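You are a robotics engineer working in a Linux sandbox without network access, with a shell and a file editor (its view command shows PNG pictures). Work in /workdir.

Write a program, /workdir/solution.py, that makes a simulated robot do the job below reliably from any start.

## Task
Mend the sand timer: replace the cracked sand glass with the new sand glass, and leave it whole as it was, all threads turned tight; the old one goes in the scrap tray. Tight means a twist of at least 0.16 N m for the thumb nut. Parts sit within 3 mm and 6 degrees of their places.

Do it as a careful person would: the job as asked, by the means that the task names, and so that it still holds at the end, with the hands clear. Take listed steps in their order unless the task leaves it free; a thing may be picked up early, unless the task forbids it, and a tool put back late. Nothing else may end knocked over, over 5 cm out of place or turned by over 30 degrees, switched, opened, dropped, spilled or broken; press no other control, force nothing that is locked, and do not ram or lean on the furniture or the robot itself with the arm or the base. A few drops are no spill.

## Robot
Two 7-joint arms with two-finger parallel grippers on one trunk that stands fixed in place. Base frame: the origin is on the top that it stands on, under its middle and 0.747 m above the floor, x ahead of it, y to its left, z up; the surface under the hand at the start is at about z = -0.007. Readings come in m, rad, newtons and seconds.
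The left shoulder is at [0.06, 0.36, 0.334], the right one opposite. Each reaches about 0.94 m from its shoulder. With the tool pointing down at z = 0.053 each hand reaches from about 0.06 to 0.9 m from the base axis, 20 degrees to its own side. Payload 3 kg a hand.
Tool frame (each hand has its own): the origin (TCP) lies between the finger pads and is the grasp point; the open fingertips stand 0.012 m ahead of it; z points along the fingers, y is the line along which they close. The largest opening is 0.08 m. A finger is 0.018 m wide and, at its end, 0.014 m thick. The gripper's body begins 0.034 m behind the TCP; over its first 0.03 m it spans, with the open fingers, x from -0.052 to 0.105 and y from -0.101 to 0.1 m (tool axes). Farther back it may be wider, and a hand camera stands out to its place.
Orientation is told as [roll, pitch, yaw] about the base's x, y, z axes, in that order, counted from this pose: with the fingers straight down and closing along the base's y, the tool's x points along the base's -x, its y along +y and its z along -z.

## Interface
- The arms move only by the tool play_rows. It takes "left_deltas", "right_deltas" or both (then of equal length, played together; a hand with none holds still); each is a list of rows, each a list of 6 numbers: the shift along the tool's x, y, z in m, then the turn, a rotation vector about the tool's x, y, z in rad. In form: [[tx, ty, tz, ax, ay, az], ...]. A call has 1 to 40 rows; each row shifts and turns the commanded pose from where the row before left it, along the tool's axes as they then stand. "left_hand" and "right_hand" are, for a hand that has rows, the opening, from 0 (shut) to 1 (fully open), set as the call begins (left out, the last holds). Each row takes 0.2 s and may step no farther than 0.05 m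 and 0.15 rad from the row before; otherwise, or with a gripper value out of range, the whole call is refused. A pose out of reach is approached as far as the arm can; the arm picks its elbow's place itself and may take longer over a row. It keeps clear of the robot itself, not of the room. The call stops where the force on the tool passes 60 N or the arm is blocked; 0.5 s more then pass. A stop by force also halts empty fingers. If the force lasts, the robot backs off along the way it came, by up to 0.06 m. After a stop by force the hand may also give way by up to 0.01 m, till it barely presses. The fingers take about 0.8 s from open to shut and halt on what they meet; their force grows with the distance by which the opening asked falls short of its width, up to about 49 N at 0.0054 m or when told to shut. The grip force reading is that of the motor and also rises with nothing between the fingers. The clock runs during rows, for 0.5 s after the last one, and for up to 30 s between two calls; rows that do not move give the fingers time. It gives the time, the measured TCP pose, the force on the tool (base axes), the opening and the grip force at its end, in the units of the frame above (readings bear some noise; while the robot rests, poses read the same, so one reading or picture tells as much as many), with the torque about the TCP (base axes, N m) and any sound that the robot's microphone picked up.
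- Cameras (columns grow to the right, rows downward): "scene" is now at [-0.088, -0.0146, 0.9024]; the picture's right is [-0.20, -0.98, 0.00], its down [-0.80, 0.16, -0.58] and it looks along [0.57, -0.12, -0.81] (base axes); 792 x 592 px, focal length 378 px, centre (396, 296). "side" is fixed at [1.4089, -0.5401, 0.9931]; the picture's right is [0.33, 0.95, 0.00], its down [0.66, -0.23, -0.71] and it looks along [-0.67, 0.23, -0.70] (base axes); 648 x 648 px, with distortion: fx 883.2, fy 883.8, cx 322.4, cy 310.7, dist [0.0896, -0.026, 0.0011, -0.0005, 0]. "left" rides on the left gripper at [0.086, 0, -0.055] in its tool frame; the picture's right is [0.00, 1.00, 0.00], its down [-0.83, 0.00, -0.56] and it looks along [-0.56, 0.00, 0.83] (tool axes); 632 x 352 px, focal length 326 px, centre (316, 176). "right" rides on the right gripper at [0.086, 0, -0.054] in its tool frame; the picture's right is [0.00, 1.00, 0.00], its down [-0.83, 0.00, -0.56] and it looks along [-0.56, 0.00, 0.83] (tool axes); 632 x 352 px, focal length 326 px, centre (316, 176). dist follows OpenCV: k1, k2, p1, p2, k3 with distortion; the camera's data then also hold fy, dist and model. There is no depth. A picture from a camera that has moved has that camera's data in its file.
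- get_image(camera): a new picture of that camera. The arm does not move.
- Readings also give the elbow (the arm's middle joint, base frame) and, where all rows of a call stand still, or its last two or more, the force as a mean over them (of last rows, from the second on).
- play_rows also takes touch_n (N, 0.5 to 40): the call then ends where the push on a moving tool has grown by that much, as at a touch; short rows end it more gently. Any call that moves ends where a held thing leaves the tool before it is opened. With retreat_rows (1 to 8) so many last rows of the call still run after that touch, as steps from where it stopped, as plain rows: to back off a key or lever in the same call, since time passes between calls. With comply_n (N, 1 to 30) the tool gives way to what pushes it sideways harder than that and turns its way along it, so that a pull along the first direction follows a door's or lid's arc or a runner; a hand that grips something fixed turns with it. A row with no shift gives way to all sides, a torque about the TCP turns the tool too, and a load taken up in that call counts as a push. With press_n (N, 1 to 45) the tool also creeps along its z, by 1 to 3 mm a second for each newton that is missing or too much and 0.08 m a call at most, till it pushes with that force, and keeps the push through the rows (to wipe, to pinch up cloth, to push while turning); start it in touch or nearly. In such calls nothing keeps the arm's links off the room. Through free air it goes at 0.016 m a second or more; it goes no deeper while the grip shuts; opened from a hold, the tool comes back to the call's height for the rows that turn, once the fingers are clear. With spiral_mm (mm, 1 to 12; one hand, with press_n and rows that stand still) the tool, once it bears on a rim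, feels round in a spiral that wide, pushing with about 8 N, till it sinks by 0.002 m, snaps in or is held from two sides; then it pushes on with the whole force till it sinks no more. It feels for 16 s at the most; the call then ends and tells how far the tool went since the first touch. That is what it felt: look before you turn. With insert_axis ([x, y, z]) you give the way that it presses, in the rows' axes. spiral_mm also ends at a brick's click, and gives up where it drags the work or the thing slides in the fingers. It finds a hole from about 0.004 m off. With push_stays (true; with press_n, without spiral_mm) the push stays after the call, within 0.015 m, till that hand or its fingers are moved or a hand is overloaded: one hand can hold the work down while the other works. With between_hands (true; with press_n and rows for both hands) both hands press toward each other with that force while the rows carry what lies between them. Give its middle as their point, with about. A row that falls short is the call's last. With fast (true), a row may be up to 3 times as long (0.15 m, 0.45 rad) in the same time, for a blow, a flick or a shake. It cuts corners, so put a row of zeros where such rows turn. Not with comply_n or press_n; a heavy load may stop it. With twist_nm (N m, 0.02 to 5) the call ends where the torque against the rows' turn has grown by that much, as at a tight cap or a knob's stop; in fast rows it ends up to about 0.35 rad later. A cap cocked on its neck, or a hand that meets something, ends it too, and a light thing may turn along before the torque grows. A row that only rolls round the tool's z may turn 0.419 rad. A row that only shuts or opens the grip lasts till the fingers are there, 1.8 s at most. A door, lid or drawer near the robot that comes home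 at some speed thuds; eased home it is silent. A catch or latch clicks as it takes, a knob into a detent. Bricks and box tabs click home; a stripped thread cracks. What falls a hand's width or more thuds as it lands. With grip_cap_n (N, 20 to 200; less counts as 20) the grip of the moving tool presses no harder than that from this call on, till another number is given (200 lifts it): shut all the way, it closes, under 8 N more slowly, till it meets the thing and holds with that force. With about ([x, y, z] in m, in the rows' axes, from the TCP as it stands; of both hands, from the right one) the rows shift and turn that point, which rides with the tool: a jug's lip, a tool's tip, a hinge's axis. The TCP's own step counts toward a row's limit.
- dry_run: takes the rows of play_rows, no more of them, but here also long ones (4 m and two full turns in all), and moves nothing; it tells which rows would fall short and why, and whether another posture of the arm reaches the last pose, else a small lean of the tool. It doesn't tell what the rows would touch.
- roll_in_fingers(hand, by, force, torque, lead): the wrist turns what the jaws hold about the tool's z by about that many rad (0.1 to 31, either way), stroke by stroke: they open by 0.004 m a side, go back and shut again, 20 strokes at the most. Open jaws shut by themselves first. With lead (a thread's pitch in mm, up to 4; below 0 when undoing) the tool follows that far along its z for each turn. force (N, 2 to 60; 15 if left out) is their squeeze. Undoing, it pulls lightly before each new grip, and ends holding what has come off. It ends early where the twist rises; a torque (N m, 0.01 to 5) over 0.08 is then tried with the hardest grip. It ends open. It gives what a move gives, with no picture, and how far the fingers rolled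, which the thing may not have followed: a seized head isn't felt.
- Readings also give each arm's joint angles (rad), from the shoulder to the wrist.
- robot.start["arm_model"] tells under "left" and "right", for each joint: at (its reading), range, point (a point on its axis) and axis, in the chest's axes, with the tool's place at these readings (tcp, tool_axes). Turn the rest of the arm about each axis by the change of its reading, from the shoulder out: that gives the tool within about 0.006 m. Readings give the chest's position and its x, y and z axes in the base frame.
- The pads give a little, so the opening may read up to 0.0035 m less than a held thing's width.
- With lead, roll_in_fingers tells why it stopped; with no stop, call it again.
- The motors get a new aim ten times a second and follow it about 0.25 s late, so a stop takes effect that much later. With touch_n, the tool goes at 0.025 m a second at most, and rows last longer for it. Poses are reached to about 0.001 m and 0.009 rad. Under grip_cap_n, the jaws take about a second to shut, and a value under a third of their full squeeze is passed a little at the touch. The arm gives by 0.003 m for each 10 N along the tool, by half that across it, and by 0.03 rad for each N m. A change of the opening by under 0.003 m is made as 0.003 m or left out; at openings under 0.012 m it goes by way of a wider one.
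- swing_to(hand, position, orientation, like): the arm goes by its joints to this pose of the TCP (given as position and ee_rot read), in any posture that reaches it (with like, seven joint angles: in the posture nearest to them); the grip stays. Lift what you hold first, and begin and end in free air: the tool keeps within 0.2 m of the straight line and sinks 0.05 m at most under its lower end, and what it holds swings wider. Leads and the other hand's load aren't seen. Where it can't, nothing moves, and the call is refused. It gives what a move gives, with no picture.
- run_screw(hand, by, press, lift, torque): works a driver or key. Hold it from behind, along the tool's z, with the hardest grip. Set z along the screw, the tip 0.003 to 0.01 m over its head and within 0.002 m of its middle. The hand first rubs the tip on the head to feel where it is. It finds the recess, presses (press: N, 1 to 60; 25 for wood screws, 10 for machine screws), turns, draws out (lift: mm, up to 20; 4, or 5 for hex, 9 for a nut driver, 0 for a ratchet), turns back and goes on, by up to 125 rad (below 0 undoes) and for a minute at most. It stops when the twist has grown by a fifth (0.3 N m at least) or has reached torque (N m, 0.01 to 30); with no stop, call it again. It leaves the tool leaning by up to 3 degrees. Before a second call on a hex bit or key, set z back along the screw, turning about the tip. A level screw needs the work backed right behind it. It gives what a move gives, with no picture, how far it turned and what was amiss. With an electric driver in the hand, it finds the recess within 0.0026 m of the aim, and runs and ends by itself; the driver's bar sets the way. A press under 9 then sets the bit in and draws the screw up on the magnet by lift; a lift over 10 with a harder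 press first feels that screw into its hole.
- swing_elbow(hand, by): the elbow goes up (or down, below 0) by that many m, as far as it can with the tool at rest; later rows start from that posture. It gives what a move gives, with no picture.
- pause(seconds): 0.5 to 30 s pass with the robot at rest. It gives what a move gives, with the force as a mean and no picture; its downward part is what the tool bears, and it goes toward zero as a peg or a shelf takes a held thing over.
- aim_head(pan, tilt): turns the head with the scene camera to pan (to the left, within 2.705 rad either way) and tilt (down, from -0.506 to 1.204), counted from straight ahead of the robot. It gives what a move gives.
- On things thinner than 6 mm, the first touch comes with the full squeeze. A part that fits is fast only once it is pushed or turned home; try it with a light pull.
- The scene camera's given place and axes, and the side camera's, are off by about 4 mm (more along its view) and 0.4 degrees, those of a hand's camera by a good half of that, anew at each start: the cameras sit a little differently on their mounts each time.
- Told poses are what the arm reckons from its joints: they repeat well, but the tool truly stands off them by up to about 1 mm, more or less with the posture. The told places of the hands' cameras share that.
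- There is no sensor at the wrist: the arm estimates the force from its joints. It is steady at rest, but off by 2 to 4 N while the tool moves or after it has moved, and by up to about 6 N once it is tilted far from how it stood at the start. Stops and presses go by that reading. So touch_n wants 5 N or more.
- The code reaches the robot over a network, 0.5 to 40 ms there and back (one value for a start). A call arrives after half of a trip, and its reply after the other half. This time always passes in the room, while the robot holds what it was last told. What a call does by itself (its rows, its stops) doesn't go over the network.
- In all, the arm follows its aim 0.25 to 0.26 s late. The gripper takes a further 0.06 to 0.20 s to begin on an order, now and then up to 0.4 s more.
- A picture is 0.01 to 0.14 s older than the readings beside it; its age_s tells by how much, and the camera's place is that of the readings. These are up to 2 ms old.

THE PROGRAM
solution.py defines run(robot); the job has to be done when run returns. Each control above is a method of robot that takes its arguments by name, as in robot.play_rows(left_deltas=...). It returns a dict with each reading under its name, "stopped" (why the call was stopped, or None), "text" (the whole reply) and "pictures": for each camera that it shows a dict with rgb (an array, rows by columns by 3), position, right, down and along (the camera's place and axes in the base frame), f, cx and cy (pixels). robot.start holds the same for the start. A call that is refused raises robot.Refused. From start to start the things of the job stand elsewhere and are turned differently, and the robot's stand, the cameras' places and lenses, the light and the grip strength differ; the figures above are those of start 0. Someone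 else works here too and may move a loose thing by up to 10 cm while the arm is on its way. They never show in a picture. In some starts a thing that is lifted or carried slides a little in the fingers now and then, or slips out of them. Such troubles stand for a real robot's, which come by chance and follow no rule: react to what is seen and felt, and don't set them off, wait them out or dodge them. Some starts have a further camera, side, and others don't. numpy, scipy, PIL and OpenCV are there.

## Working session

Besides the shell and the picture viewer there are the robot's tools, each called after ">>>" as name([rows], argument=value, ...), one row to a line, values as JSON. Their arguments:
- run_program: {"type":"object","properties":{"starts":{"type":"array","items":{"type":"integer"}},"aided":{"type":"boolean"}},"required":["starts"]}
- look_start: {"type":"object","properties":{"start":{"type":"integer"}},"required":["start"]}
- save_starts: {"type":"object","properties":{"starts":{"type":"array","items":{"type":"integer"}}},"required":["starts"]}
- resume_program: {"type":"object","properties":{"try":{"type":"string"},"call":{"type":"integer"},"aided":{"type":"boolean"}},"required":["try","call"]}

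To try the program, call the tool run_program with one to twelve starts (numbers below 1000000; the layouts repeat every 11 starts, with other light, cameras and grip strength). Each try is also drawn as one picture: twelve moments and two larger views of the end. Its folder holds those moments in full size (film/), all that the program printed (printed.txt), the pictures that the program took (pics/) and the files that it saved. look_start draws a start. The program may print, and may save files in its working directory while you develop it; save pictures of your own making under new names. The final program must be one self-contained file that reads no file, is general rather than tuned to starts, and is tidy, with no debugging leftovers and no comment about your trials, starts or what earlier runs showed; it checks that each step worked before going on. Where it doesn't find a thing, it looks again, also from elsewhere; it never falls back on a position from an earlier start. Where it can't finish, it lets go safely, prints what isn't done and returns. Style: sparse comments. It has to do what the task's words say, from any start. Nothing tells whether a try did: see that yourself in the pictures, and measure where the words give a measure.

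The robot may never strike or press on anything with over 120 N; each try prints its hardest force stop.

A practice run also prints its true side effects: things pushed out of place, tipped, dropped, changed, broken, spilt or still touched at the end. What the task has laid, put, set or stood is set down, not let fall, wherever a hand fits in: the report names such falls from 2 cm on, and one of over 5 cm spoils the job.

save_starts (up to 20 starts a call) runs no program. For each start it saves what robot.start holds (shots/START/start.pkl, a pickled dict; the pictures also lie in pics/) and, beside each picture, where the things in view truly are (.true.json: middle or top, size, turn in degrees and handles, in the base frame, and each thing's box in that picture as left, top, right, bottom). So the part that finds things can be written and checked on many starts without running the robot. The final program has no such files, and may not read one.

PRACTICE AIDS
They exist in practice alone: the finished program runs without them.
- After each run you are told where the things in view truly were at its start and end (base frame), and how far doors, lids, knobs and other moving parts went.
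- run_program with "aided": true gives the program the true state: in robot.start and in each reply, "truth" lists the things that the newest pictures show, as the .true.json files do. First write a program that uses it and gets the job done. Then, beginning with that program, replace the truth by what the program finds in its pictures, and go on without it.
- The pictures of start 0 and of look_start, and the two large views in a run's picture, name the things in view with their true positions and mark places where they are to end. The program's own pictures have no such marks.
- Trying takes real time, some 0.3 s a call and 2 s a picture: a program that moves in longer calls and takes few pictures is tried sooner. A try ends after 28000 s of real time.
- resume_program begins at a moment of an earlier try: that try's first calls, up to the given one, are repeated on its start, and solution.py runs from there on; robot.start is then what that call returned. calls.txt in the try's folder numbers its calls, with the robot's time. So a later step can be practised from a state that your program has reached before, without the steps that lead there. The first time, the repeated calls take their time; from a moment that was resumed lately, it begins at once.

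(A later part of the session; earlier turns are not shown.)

View /workdir/v/a.png

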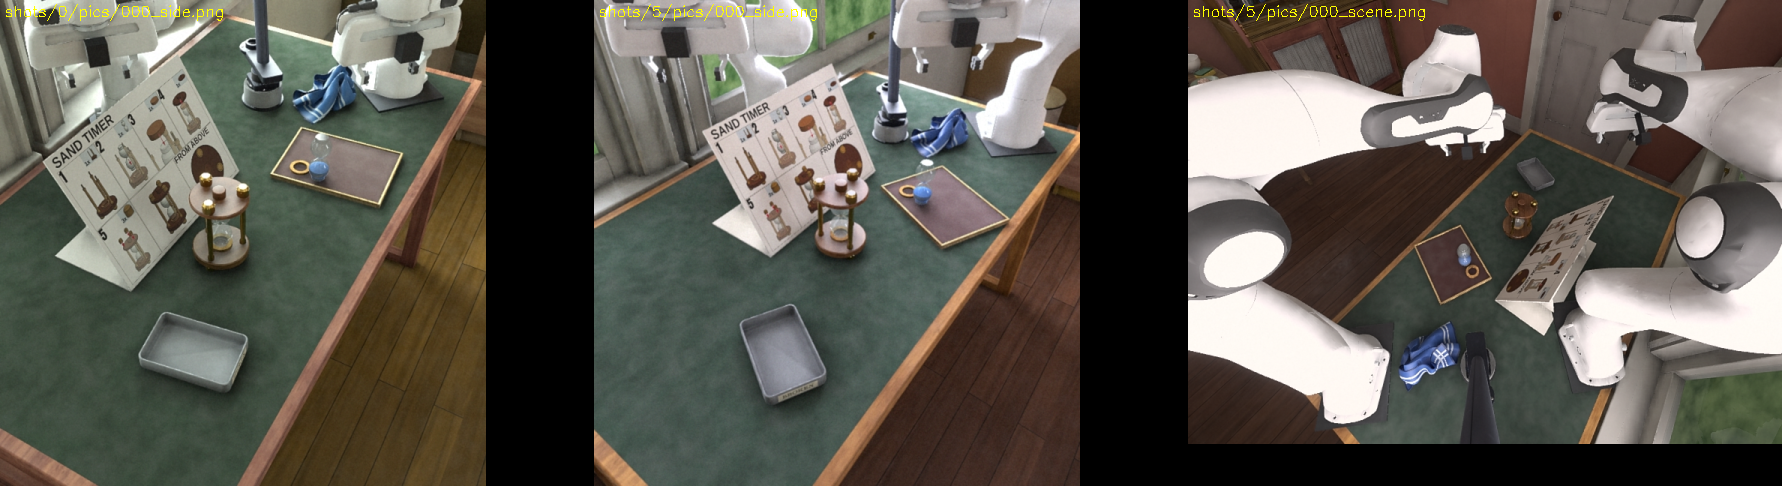

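```bash
cd /workdir && ls && wc -l src/*.py dev/*.py && cat mk.sh && cat src/a_head.py src/b_shapes.py src/c_view.py
```

```text
__pycache__
dev
mk.sh
pics
runs
shots
solution.py
src
start0
v
   27 src/a_head.py
  106 src/b_shapes.py
  201 src/c_view.py
   89 src/d_bench.py
  155 src/e_arm.py
  494 src/f_job.py
   12 dev/cal1.py
   15 dev/cal2.py
    9 dev/cal3.py
   27 dev/cal4.py
   13 dev/ds.py
   20 dev/e1.py
   40 dev/e10.py
   19 dev/e2.py
   29 dev/e3.py
   53 dev/e4.py
   53 dev/e5.py
   54 dev/e6.py
   49 dev/e7.py
   57 dev/e8.py
   32 dev/e9.py
   51 dev/lib0.py
   69 dev/lib1.py
   18 dev/ov.py
   73 dev/tail.py
   54 dev/vis.py
 1819 total
#!/bin/bash
cd /workdir; cat src/[a-z]_*.py "$@" > solution.py; python -m py_compile solution.py && wc -l solution.py
"""Replace the cracked glass of a sand timer with the new one and screw the timer together again."""
import math
from collections import namedtuple

import cv2
import numpy as np
from scipy import ndimage
from scipy.optimize import least_squares
from scipy.spatial import cKDTree
from scipy.spatial.transform import Rotation

TURN = 2 * math.pi
UP = np.array([0.0, 0.0, 1.0])


def turn_z(angle):
    return Rotation.from_rotvec([0, 0, angle]).as_matrix()


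def unit(v):
    return v / (np.linalg.norm(v, axis=-1, keepdims=True) + 1e-12)


def wrap(angle, period=TURN):
    return (angle + period / 2) % period - period / 2


# ---------------------------------------------------------------- shapes

# A turned solid: its profile runs from the foot up as (radius, height); one point alone is a ring.
# A profile of (x, y, z) points is a wire.
Solid = namedtuple("Solid", "profile at opaque drawn")


def solid(profile_mm, at=(0, 0, 0), opaque=True):
    return Solid(np.array(profile_mm, float) / 1000, np.array(at, float), opaque, True)


def blind(solids):
    """The same solids as things that only hide others."""
    return [s._replace(drawn=False) for s in solids]


def moved(solids, by):
    return [s._replace(at=s.at + by) for s in solids]


POSTS = [0.045 * np.array([math.cos(k * TURN / 3), math.sin(k * TURN / 3), 0]) for k in range(3)]
SEAT_Z, CUP_Z, PLATE_Z, NUT_Z, STUD_Z = 0.030, 0.139, 0.151, 0.161, 0.171
NUT_H, CUP_H, PLATE_H, GLASS_H = 0.020, 0.011, 0.026, 0.116

NUT = [solid([(0, 0), (11.5, 0), (11.5, 16), (8, 20), (0, 20)])]
CUP = [solid([(0, 0), (24.2, 0), (24.2, 11), (0, 11)])]
DISC = [solid([(0, 0), (55.8, 0), (57.8, 2), (57.8, 8), (55.8, 10), (0, 10)]),
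        solid([(12.9, 10), (12.9, 24.7), (11.6, 26), (0, 26)])]
HOLES = [solid([(3.6, 10)], p, False) for p in POSTS]
PLATE = DISC + HOLES
STUDS = [solid([(2.6, 151), (2.6, 171), (0, 171)], p) for p in POSTS]
BASE = [solid([(0, 16), (58, 16), (58, 28), (56, 30), (0, 30)]),
        solid([(24, 30), (24, 37), (16.2, 37)])]
FRAME = BASE + STUDS + [solid([(6.8, 30), (6.8, 34), (5.1, 38), (5.1, 143), (6.8, 147), (6.8, 151), (0, 151)], p)
                        for p in POSTS]
BULB = [(14.8, 10), (17.5, 14), (21.6, 19), (23, 24), (23.2, 29), (22.9, 34), (20.9, 40), (16.4, 47), (7.9, 54),
        (3.3, 58)]
GLASS = [solid([(14.8, 2)] + BULB + [(r, 116 - z) for r, z in BULB[-2::-1]] + [(14.8, 114), (13, 116), (0, 116)],
               opaque=False)]
SAND = [solid([(22.3, 31)], opaque=False)] + blind([solid([(13.5, 1), (13.5, 10), (17, 15), (20.5, 21), (22, 32)])])
TRAY = [solid([(math.copysign(43, math.cos(a)) + 12 * math.cos(a), math.copysign(73, math.sin(a)) + 12 * math.sin(a), 30)
               for a in np.radians([q + d for q in range(0, 360, 90) for d in (1, 45, 89)] + [1])], opaque=False)]


def outline(solids, eye, step):
    """Points and tangents of the creases and silhouettes that are seen from eye, and whose they are."""
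    points, tangents, owner = [], [], []

    def add_line(start, end, name):
        count = max(1, int(np.linalg.norm(np.cross(end - start, unit(eye - start))) / step))
        points.append(start + np.outer((np.arange(count) + 0.5) / count, end - start))
        tangents.append(np.tile(unit(end - start), (count, 1)))
        owner.append(np.full(count, name))

    for index, s in enumerate(solids):
        if not s.drawn:
            continue
        if s.profile.shape[1] == 3:
            for start, end in zip(s.profile[:-1], s.profile[1:]):
                add_line(s.at + start, s.at + end, index * 100)
            continue
        r, z = s.profile.T
        e = eye - s.at
        rho, phi = math.hypot(e[0], e[1]) + 1e-9, math.atan2(e[1], e[0])
        normal = unit(np.c_[np.diff(z), -np.diff(r)])
        level = normal[:, 1] * (e[2] - z[:-1]) - normal[:, 0] * r[:-1]
        for k in np.flatnonzero(r > 0):
            a = np.linspace(-math.pi, math.pi, max(12, int(TURN * r[k] / step)), endpoint=False)
            front = [normal[j, 0] * rho * np.cos(a) + level[j] > 0 for j in (k - 1, k) if 0 <= j < len(normal)]
            if len(front) == 2 and normal[k - 1] @ normal[k] > 0.85:
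                a = a[front[0] != front[1]]
            elif front and s.opaque:
                a = a[front[0] | front[-1]]
            c, n = np.cos(a + phi), np.sin(a + phi)
            points.append(s.at + np.c_[r[k] * c, r[k] * n, np.full(len(a), z[k])])
            tangents.append(np.c_[-n, c, 0 * a])
            owner.append(np.full(len(a), index * 100 + k))
        for j in np.flatnonzero(np.abs(level) < np.abs(normal[:, 0]) * rho):
            half = math.acos(-level[j] / (normal[j, 0] * rho))
            for a in (phi - half, phi + half):
                add_line(*(s.at + np.c_[r[j:j + 2] * math.cos(a), r[j:j + 2] * math.sin(a), z[j:j + 2]]), index * 100 + 50 + j)
    points, tangents, owner = (np.concatenate(v) for v in (points, tangents, owner))
    seen = ~hidden(points, solids, eye)
    return points[seen], tangents[seen], owner[seen]


def hidden(points, solids, eye):
    """Which points lie behind the opaque solids, each taken as a stack of slightly smaller drums."""
    ray = eye - points
    ray[np.abs(ray[:, 2]) < 1e-9, 2] = 1e-9
    flat = (ray[:, :2] ** 2).sum(1) + 1e-12
    out = np.zeros(len(points), bool)
    for s in solids:
        if not s.opaque:
            continue
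        q = points - s.at
        nearest = -(q[:, :2] * ray[:, :2]).sum(1) / flat
        for (r0, z0), (r1, z1) in zip(s.profile[:-1], s.profile[1:]):
            if z1 - z0 > 0.001:
                t0, t1 = (z0 + 3e-4 - q[:, 2]) / ray[:, 2], (z1 - 3e-4 - q[:, 2]) / ray[:, 2]
                low, high = np.maximum(np.minimum(t0, t1), 0), np.minimum(np.maximum(t0, t1), 1)
                at = q[:, :2] + ray[:, :2] * np.clip(nearest, low, high)[:, None]
                out |= (low < high) & (np.hypot(*at.T) < min(r0, r1) - 3e-4)
    return out


# ---------------------------------------------------------------- seeing

class Pose(namedtuple("Pose", "p R")):
    def apply(self, points):
        return points @ self.R.T + self.p

    def local(self, points):
        return (points - self.p) @ self.R

    def __matmul__(self, other):
        return Pose(self.apply(other.p), self.R @ other.R)

    def inverse(self):
        return Pose(self.local(np.zeros(3)), self.R.T)

    def nudged(self, d):
        """Shifted in the outer axes and turned about its own."""
        return Pose(self.p + d[:3], self.R @ Rotation.from_rotvec(d[3:]).as_matrix())

    @property
    def yaw(self):
        return math.atan2(self.R[1, 0], self.R[0, 0])

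    @property
    def tilt(self):
        return math.acos(np.clip(self.R[2, 2], -1, 1))


def upright(p, yaw=0.0):
    return Pose(np.array(p, float), turn_z(yaw))


class View:
    """A picture, its camera and its edges."""
    BINS = 8

    def __init__(self, picture):
        self.rgb = picture["rgb"]
        self.f, self.centre = picture["f"], np.array([picture["cx"], picture["cy"]]) - 0.5
        if picture.get("dist") is not None:
            lens = np.array([[self.f, 0, picture["cx"]], [0, picture.get("fy", self.f), picture["cy"]], [0, 0, 1]])
            plain = lens.copy()
            plain[1, 1] = self.f
            self.rgb = cv2.undistort(self.rgb, lens, np.array(picture["dist"], float), None, plain)
        axes = Rotation.from_matrix(np.array([picture[k] for k in ("right", "down", "along")], float).T)
        self.camera = Pose(np.array(picture["position"], float), axes.as_matrix())
        self.covered = np.zeros(self.rgb.shape[:2], np.uint8)
        self.tree = self.gaps = self.hand = None

    def project(self, points, camera=None):
        q = (camera or self.camera).local(points)
        return q[..., :2] / np.maximum(q[..., 2:], 1e-3) * self.f + self.centre

    def on_level(self, pixels, z):
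        ray = np.concatenate([(pixels - self.centre) / self.f, np.ones(np.shape(pixels)[:-1] + (1,))], -1)
        ray = ray @ self.camera.R.T
        return self.camera.p + ray * (z - self.camera.p[2]) / np.minimum(ray[..., 2:], -1e-3)

    def cover(self, points):
        cv2.fillConvexPoly(self.covered, cv2.convexHull(np.int32(self.project(points).clip(-9999, 9999))), 1)

    def cells(self, pixels):
        """Rows and columns of pixels, and whether each is in open view."""
        height, width = self.covered.shape
        col, row = np.moveaxis(np.rint(pixels).astype(int), -1, 0)
        inside = (col > 1) & (col < width - 2) & (row > 1) & (row < height - 2)
        row, col = row.clip(0, height - 1), col.clip(0, width - 1)
        return row, col, inside & (self.covered[row, col] == 0)

    def find_edges(self):
        if self.tree is not None:
            return
        image = cv2.GaussianBlur(np.log(self.rgb.astype(np.float32) + 60), (0, 0), 0.9)
        gx, gy = (cv2.Scharr(image, cv2.CV_32F, *d) / 32 for d in ((1, 0), (0, 1)))
        xx, yy, xy = ((a * b).sum(2) for a, b in ((gx, gx), (gy, gy), (gx, gy)))
        power = np.sqrt(np.hypot(xx - yy, 2 * xy))
        row, col = np.nonzero(power > max(0.012, 3 * np.median(power)))
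        angle = 0.5 * np.arctan2(2 * xy[row, col], (xx - yy)[row, col])
        normal = np.c_[np.cos(angle), np.sin(angle)]
        here = power[row, col]
        fore, aft = (ndimage.map_coordinates(power, [row + k * normal[:, 1], col + k * normal[:, 0]], order=1,
                                             mode="nearest") for k in (1, -1))
        peak = (here > fore) & (here >= aft)
        shift = 0.5 * (fore - aft)[peak] / (2 * here - fore - aft)[peak]
        self.edges = np.c_[col, row][peak] + normal[peak] * shift[:, None]
        self.angles = angle[peak]
        self.tree = cKDTree(self.keys(self.edges, self.angles))

    @staticmethod
    def keys(pixels, angles):
        return np.c_[pixels, 2.5 * np.cos(2 * angles), 2.5 * np.sin(2 * angles)]

    def edge_gaps(self):
        """For each direction, the distance from every pixel to an edge that runs that way."""
        if self.gaps is None:
            self.find_edges()
            row, col, _ = self.cells(self.edges)
            self.gaps = np.empty((self.BINS,) + self.covered.shape, np.float32)
            for k in range(self.BINS):
                alike = np.abs(wrap(self.angles - k * math.pi / self.BINS, math.pi)) < 0.85 * math.pi / self.BINS
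                blank = np.ones(self.covered.shape, np.uint8)
                blank[row[alike], col[alike]] = 0
                self.gaps[k] = cv2.distanceTransform(blank, cv2.DIST_L2, 3)
        return self.gaps

    def contour(self, solids, pose, spacing=2.0, camera=None):
        """The model's outline in its own axes, with each point's pixel and edge direction."""
        camera = camera or self.camera
        eye = pose.local(camera.p)
        step = spacing * np.linalg.norm(eye - solids[0].at) / self.f
        points, tangents, owner = outline(solids, eye, step)
        pixels = self.project(pose.apply(points), camera)
        along = self.project(pose.apply(points + 1e-4 * tangents), camera) - pixels
        return points, pixels, np.arctan2(along[:, 0], -along[:, 1]), owner

    def match(self, solids, pose, camera=None):
        """Outline points in open view, their normals, the nearest like edges and the distances to them."""
        self.find_edges()
        points, pixels, angles, owner = self.contour(solids, pose, camera=camera)
        keep = self.cells(pixels)[2]
        gap, index = self.tree.query(self.keys(pixels[keep], angles[keep]))
        normals = np.c_[np.cos(angles), np.sin(angles)][keep]
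        return points[keep], normals, self.edges[index.clip(0, len(self.edges) - 1)], gap, owner[keep]

    def score(self, solids, pose, part=None):
        """The share of the outline (of the first `part` solids) that lies on edges; 0 if too little is in view."""
        _, _, _, gap, owner = self.match(solids, pose)
        if part:
            gap = gap[owner < 100 * part]
        return float(np.exp(-(gap / 1.6) ** 4).mean()) if len(gap) >= 12 else 0.0

    def scan(self, solids, pose, shifts, slack):
        """A quick score of the model at each of many shifts."""
        gaps = self.edge_gaps()
        points, _, angles, _ = self.contour(solids, pose, 3.0)
        pick = np.linspace(0, len(points) - 1, min(len(points), 160)).astype(int)
        bins = np.rint(angles[pick] / math.pi * self.BINS).astype(int) % self.BINS
        row, col, seen = self.cells(self.project(pose.apply(points[pick]) + shifts[:, None]))
        hits = np.exp(-(gaps[bins, row, col] / slack) ** 2) * seen
        return hits.sum(1) / np.maximum(seen.sum(1), 0.5 * len(pick))


def refine(views, solids, pose, spread, mount_spread=(0,) * 6):
    """Pull a pose, and optionally the camera's mount, onto the edges; spread is how far each may be off."""
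    spread = np.r_[spread, mount_spread].astype(float)
    free = np.flatnonzero(spread)
    change = np.zeros(12)

    def placed(d):
        mount = upright([0, 0, 0]).nudged(d[6:])
        return pose.nudged(d[:6]), [v.camera @ mount for v in views]

    for reach in (3.0, 2.2, 1.6, 1.4):
        now, cameras = placed(change)
        pairs = []
        for view, camera in zip(views, cameras):
            points, normals, edges, gap, _ = view.match(solids, now, camera)
            near = gap < reach + 0.5
            pairs.append((points[near], normals[near], edges[near]))

        def errors(x):
            change[free] = x * spread[free]
            now, cameras = placed(change)
            out = [((view.project(now.apply(points), camera) - edges) * normals).sum(1)
                   for view, camera, (points, normals, edges) in zip(views, cameras, pairs)]
            out = np.concatenate(out) / (reach / 3)
            return np.r_[np.sign(out) * np.sqrt(np.log1p(out ** 2)) * 0.6, x]

        change[free] = least_squares(errors, change[free] / spread[free], diff_step=None, max_nfev=12).x * spread[free]
    return placed(change)[0], upright([0, 0, 0]).nudged(change[6:])


def search(view, solids, centre, radius, turns=(np.eye(3),), rises=(0.0,), keep=4):
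    """The likeliest poses of a model within radius of centre, best first, as (score, pose)."""
    top = UP * max(s.at[2] + s.profile[:, -1].max() for s in solids)
    distance = np.linalg.norm(view.camera.p - centre - top)
    step = min(2.5 * distance / view.f, max(radius / 3, 5e-4))
    across = max(1, math.ceil(2 * radius / (0.18 * distance)))
    half = math.ceil(radius / across / step)
    line = np.arange(-half, half + 1) * step
    shifts = np.stack(np.meshgrid(line, line, rises, indexing="ij"), -1)
    tiles = ((np.arange(across) + 0.5) / across * 2 - 1) * radius
    found = []
    for x in tiles:
        for y in tiles:
            middle = centre + [x, y, 0]
            corners = middle + shifts[::half, ::half, 0].reshape(-1, 3) + top / 2
            if across > 1 and (math.hypot(x, y) > radius * (1 + 1 / across) or not view.cells(view.project(corners))[2].any()):
                continue
            for R in turns:
                scores = view.scan(solids, Pose(middle, R), shifts.reshape(-1, 3), 2.5)
                best = scores.argmax()
                found.append((scores[best] - 0.5 * np.median(scores), Pose(middle + shifts.reshape(-1, 3)[best], R)))
    found.sort(key=lambda item: -item[0])
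    spread = [2 * step, 2 * step, 0.003, 0, 0, 0.15 if len(turns) > 1 else 0.03]
    poses = [refine([view], solids, pose, spread)[0] for _, pose in found[:keep]]
    return sorted(((view.score(solids, pose), pose) for pose in poses), key=lambda item: -item[0])


def yaws(period, step=0.26):
    return [turn_z(a) for a in np.linspace(0, period, math.ceil(period / step), endpoint=False)]
```

```bash
cd /workdir && cat src/d_bench.py src/e_arm.py
```

```text
# ---------------------------------------------------------------- the bench

def ring(radius, z=0.0, count=24):
    a = np.linspace(0, TURN, count, endpoint=False)
    return np.c_[radius * np.cos(a), radius * np.sin(a), np.full(count, z)]


def disc(radius):
    return cv2.getStructuringElement(cv2.MORPH_ELLIPSE, (2 * radius + 1, 2 * radius + 1))


class Thing:
    """Something on the bench; its pose is that of its foot. Parts have a grip height, a width and a seat."""

    def __init__(self, name, solids, radius, height, sure, period=None, grip=0.0, width=0.0, play=0.0):
        self.name, self.solids, self.radius, self.height = name, solids, radius, height
        self.sure, self.period = sure, period
        self.grip, self.width, self.opening = grip, width, width + 2 * play
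        self.pose = self.seat = None

    @property
    def turns(self):
        return yaws(self.period) if self.period else [np.eye(3)]

    def hull(self, pad=0.0):
        return np.r_[ring(self.radius + pad, -pad), ring(self.radius + pad, self.height + pad)]


class Bench:
    """Bare places and tall things on the table, from one picture of the head camera."""
    CELL, CORNER, SIZE, TALLEST = 0.01, np.array([-0.2, -1.0]), (130, 200), 0.28

    def __init__(self, view, near):
        self.view, self.z = view, near[2]
        tone = np.log(cv2.GaussianBlur(view.rgb.astype(np.float32), (0, 0), 1.0) + 15)
        row, col, _ = view.cells(view.project(near + np.concatenate([ring(r, count=60) for r in (0.09, 0.13, 0.17)])))
        apart = np.linalg.norm(tone[row, col][:, None] - tone[row, col], axis=2)
        tone -= np.median(tone[row, col][apart[(apart < 0.2).sum(1).argmax()] < 0.3], axis=0)
        light = tone.mean(2)
        like = (np.linalg.norm(tone - light[..., None], axis=2) < 0.11) & (light > -0.5) & (light < 0.3)
        labels = ndimage.label(cv2.morphologyEx(np.uint8(like), cv2.MORPH_OPEN, disc(2)))[0]
        votes = np.bincount(labels[row, col], minlength=2)[1:]
        self.top = np.isin(labels, 1 + np.flatnonzero(votes >= min(5, votes.max())))
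        self.pale = light > 0.45
        self.cells = np.stack(np.meshgrid(*map(np.arange, self.SIZE), [0], indexing="ij"), -1)[:, :, 0] * self.CELL
        self.cells += np.r_[self.CORNER, self.z]
        self.room = ndimage.distance_transform_edt(self.shows(self.top, self.cells)) * self.CELL
        self.heights = np.zeros(self.SIZE)

    def shows(self, mask, points):
        row, col, seen = self.view.cells(self.view.project(points))
        return (mask[row, col] > 0) & seen

    def raise_unknown(self, known):
        """Whatever pale thing stands on the table and isn't known may be as tall as its picture allows."""
        table, pale = np.zeros(self.top.shape, np.uint8), np.uint8(self.pale)
        cv2.fillConvexPoly(table, cv2.convexHull(cv2.findNonZero(np.uint8(self.top))), 1)
        for thing in known:
            pixels = self.view.project(thing.pose.apply(thing.hull(0.008)))
            cv2.fillConvexPoly(pale, cv2.convexHull(np.int32(pixels)), 0)
        pale = cv2.morphologyEx(pale, cv2.MORPH_OPEN, disc(3))
        labels = ndimage.label(pale)[0]
        inside = np.bincount(labels[table > 0], minlength=2)[1:]
        tall = np.isin(labels, 1 + np.flatnonzero(inside > 200)) & (cv2.dilate(table, disc(30)) > 0)
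        tall = cv2.morphologyEx(np.uint8(tall), cv2.MORPH_CLOSE, disc(7))
        for height in np.arange(0.01, self.TALLEST + 0.001, 0.01):
            self.heights[self.shows(tall, self.cells + UP * height)] = height
        self.heights = ndimage.maximum_filter(self.heights, footprint=disc(2))

    def clearance(self, points, things):
        """How far the lowest of the points passes over whatever stands on the table."""
        i, j = np.rint((points[:, :2] - self.CORNER) / self.CELL).astype(int).clip(0, np.array(self.SIZE) - 1).T
        tops = np.where(self.heights[i, j] > 0, self.heights[i, j] + self.z, -1.0)
        for thing in things:
            rim = thing.pose.apply(thing.hull())
            middle = rim.mean(0)[:2]
            near = np.hypot(*(points[:, :2] - middle).T) < np.hypot(*(rim[:, :2] - middle).T).max() + 0.015
            tops[near] = np.maximum(tops[near], rim[:, 2].max())
        return float((points[:, 2] - tops).min())

    def spots(self, radius, things, near):
        """Bare places with that much room all round, nearest first."""
        free = self.room >= radius
        for thing in things:
            free &= np.linalg.norm((self.cells - thing.pose.p)[..., :2], axis=2) > radius + thing.radius
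        places = self.cells[free]
        return places[np.argsort(np.linalg.norm(places - near, axis=1))]


# ---------------------------------------------------------------- moving

class Trouble(Exception):
    pass


class Dropped(Exception):
    pass


def patch(xs, ys, z):
    return np.array([(x, y, z) for x in xs for y in ys])


class Arm:
    """One arm. Its hand's axes are z up and x the way its camera looks; twist is the wrist's turn from mid-range."""
    FLIP = np.array([-1.0, 1.0, -1.0])
    STILL = [0.0] * 6
    TWIST, TIP, SPAN = 0.75 * math.pi, 0.012, 0.08
    PALM = patch(np.linspace(-0.105, 0.052, 8), np.linspace(-0.1, 0.1, 9), 0.034)
    FOREARM = np.concatenate([patch([-d], np.linspace(-0.1, 0.1, 7), 0.14 + 0.7 * max(0, d - 0.13))
                              for d in np.arange(0.06, 0.34, 0.03)])

    def __init__(self, robot, readings, side):
        self.robot, self.readings, self.side = robot, readings, side
        self.sign = 1 if side == "left" else -1
        self.shoulder = np.array([0.06, 0.36 * self.sign])
        self.mount = upright([0, 0, 0])
        self.calibrated = False
        self.load = self.held = None
        self.aim = self.pose

    def read(self, name):
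        return self.readings[f"{self.side}_{name}"]

    @property
    def pose(self):
        return Pose(np.array(self.read("position"), float), Rotation.from_euler("xyz", self.read("ee_rot")).as_matrix())

    def reach(self, p):
        return float(np.linalg.norm(p[:2] - self.shoulder))

    def bearing(self, p):
        return math.atan2(p[1] - self.shoulder[1], p[0] - self.shoulder[0])

    def around(self, reach, bearing, z):
        return np.r_[self.shoulder + reach * np.array([math.cos(bearing), math.sin(bearing)]), z]

    def twist(self, pose):
        return wrap(pose.yaw - self.bearing(pose.p) + self.sign * math.pi / 4)

    def twisted(self, p, twist):
        return upright(p, self.bearing(p) + twist - self.sign * math.pi / 4)

    def underside(self, pose):
        """Points on the low side of the fingers, palm, forearm and load."""
        points = [pose.apply(patch([-0.01, 0.01], np.linspace(-0.045, 0.045, 5), -self.TIP)), pose.apply(self.PALM),
                  upright(pose.p, self.bearing(pose.p)).apply(self.FOREARM)]
        if self.load:
            points.append((pose @ self.held).apply(self.load.hull()))
        return np.concatenate(points)

    def play(self, rows, **options):
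        """Play rows given in the hand's axes; returns why they stopped, if they did."""
        for first in range(0, len(rows), 40):
            part = [(np.array(row, float) * np.r_[self.FLIP, self.FLIP]).tolist() for row in rows[first:first + 40]]
            reply = self.robot.play_rows(**{f"{self.side}_deltas": part}, **options)
            self.readings.update(reply)
            for row in rows[first:first + 40]:
                self.aim = self.aim @ upright([0, 0, 0]).nudged(row)
            if reply["stopped"]:
                self.aim = self.pose
            if self.load and self.read("opening") < self.load.width - 0.007:
                raise Dropped
            if reply["stopped"]:
                return reply["stopped"]
        return None

    def path(self, start, goal, count, heights=None):
        """Poses along an arc round the shoulder, which keeps the elbow from swinging out behind."""
        ends = [np.r_[self.reach(pose.p), self.bearing(pose.p), pose.p[2], self.twist(pose),
                      Rotation.from_matrix(turn_z(-pose.yaw) @ pose.R).as_rotvec()] for pose in (start, goal)]
        way = np.linspace(*ends, count + 1)
        if heights is not None:
            way[1:-1, 2] = np.interp(np.linspace(0, 1, count + 1), np.linspace(0, 1, len(heights)), heights)[1:-1]
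        return [self.twisted(self.around(*x[:3]), x[3]).nudged(np.r_[0, 0, 0, x[4:]]) for x in way]

    def glide(self, goal, step, heights=None):
        count = 1
        while True:
            poses = self.path(self.aim, goal, count, heights if count > 1 else None)
            steps = [a.inverse() @ b for a, b in zip(poses, poses[1:])]
            rows = np.array([np.r_[s.p, Rotation.from_matrix(s.R).as_rotvec()] for s in steps])
            excess = max(np.linalg.norm(rows[:, :3], axis=1).max() / step, np.linalg.norm(rows[:, 3:], axis=1).max() / 0.145)
            if excess <= 1 and (heights is None or count > 3):
                break
            count = max(count + 1, math.ceil(count * excess))
        stopped = self.play(list(rows) + [self.STILL])
        if stopped:
            raise Trouble(f"the {self.side} arm was stopped: {stopped}")

    def move(self, goal, step=0.04, within=0.01):
        """Go through free air to a pose, and correct the place where that falls short."""
        off = goal.inverse() @ self.aim
        if np.linalg.norm(off.p) > 1e-4 or Rotation.from_matrix(off.R).magnitude() > 0.001:
            self.glide(goal, step)
        for _ in range(2):
            miss = goal.p - self.pose.p
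            if np.linalg.norm(miss) > 0.015:
                self.aim = self.pose
                raise Trouble(f"the {self.side} arm doesn't reach {goal.p.round(2)}")
            if np.linalg.norm(miss) > within:
                self.shift(0.7 * miss)

    def rise_to(self, z, step=0.03):
        self.move(Pose(np.r_[self.aim.p[:2], z], self.aim.R), step)

    def shift(self, by, count=1, **options):
        """A step in the base's axes from where the arm was last sent."""
        return self.play([np.r_[by @ self.aim.R / count, 0, 0, 0]] * count + [self.STILL], **options)

    def roll(self, angle, by=np.zeros(3), about=np.zeros(3), rate=0.41, **options):
        """Turn about the hand's z through the point `about` of the hand, while going `by` in the base's axes."""
        count = max(1, math.ceil(abs(angle) / rate))
        rows = [np.r_[by @ self.aim.R @ turn_z(angle * k / count) / count + about - turn_z(angle / count) @ about,
                      0, 0, angle / count] for k in range(count)]
        return self.play(rows + [self.STILL], **options)

    def lower(self, goal):
        """Feel straight down to a pose; returns how far short of it the hand was stopped."""
        for _ in range(5):
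            before = self.pose.p[2]
            depth = before - goal.p[2]
            if depth < 0.0005 or not self.shift(-UP * depth, math.ceil(depth / 0.002), touch_n=5):
                break
            if before - self.pose.p[2] < 0.0006:
                break
        return self.pose.p[2] - goal.p[2]

    def jaws(self, opening):
        self.play([self.STILL], **{f"{self.side}_hand": float(np.clip(opening / self.SPAN, 0, 1))})
        return self.read("opening")

    def look(self):
        view = View(self.robot.get_image(camera=self.side)["pictures"][self.side])
        view.camera = view.camera @ self.mount
        view.hand, half = self.pose, self.read("opening") / 2
        finger = np.r_[patch([-0.011, 0.011], [half - 0.001, half + 0.016], -0.014),
                       patch([-0.011, 0.011], [half - 0.001, half + 0.017], 0.002),
                       patch([-0.014, 0.014], [half + 0.002, half + 0.036], 0.034)]
        for side in (1, -1):
            view.cover(view.hand.apply(finger * [1, side, 1]))
        return view
```

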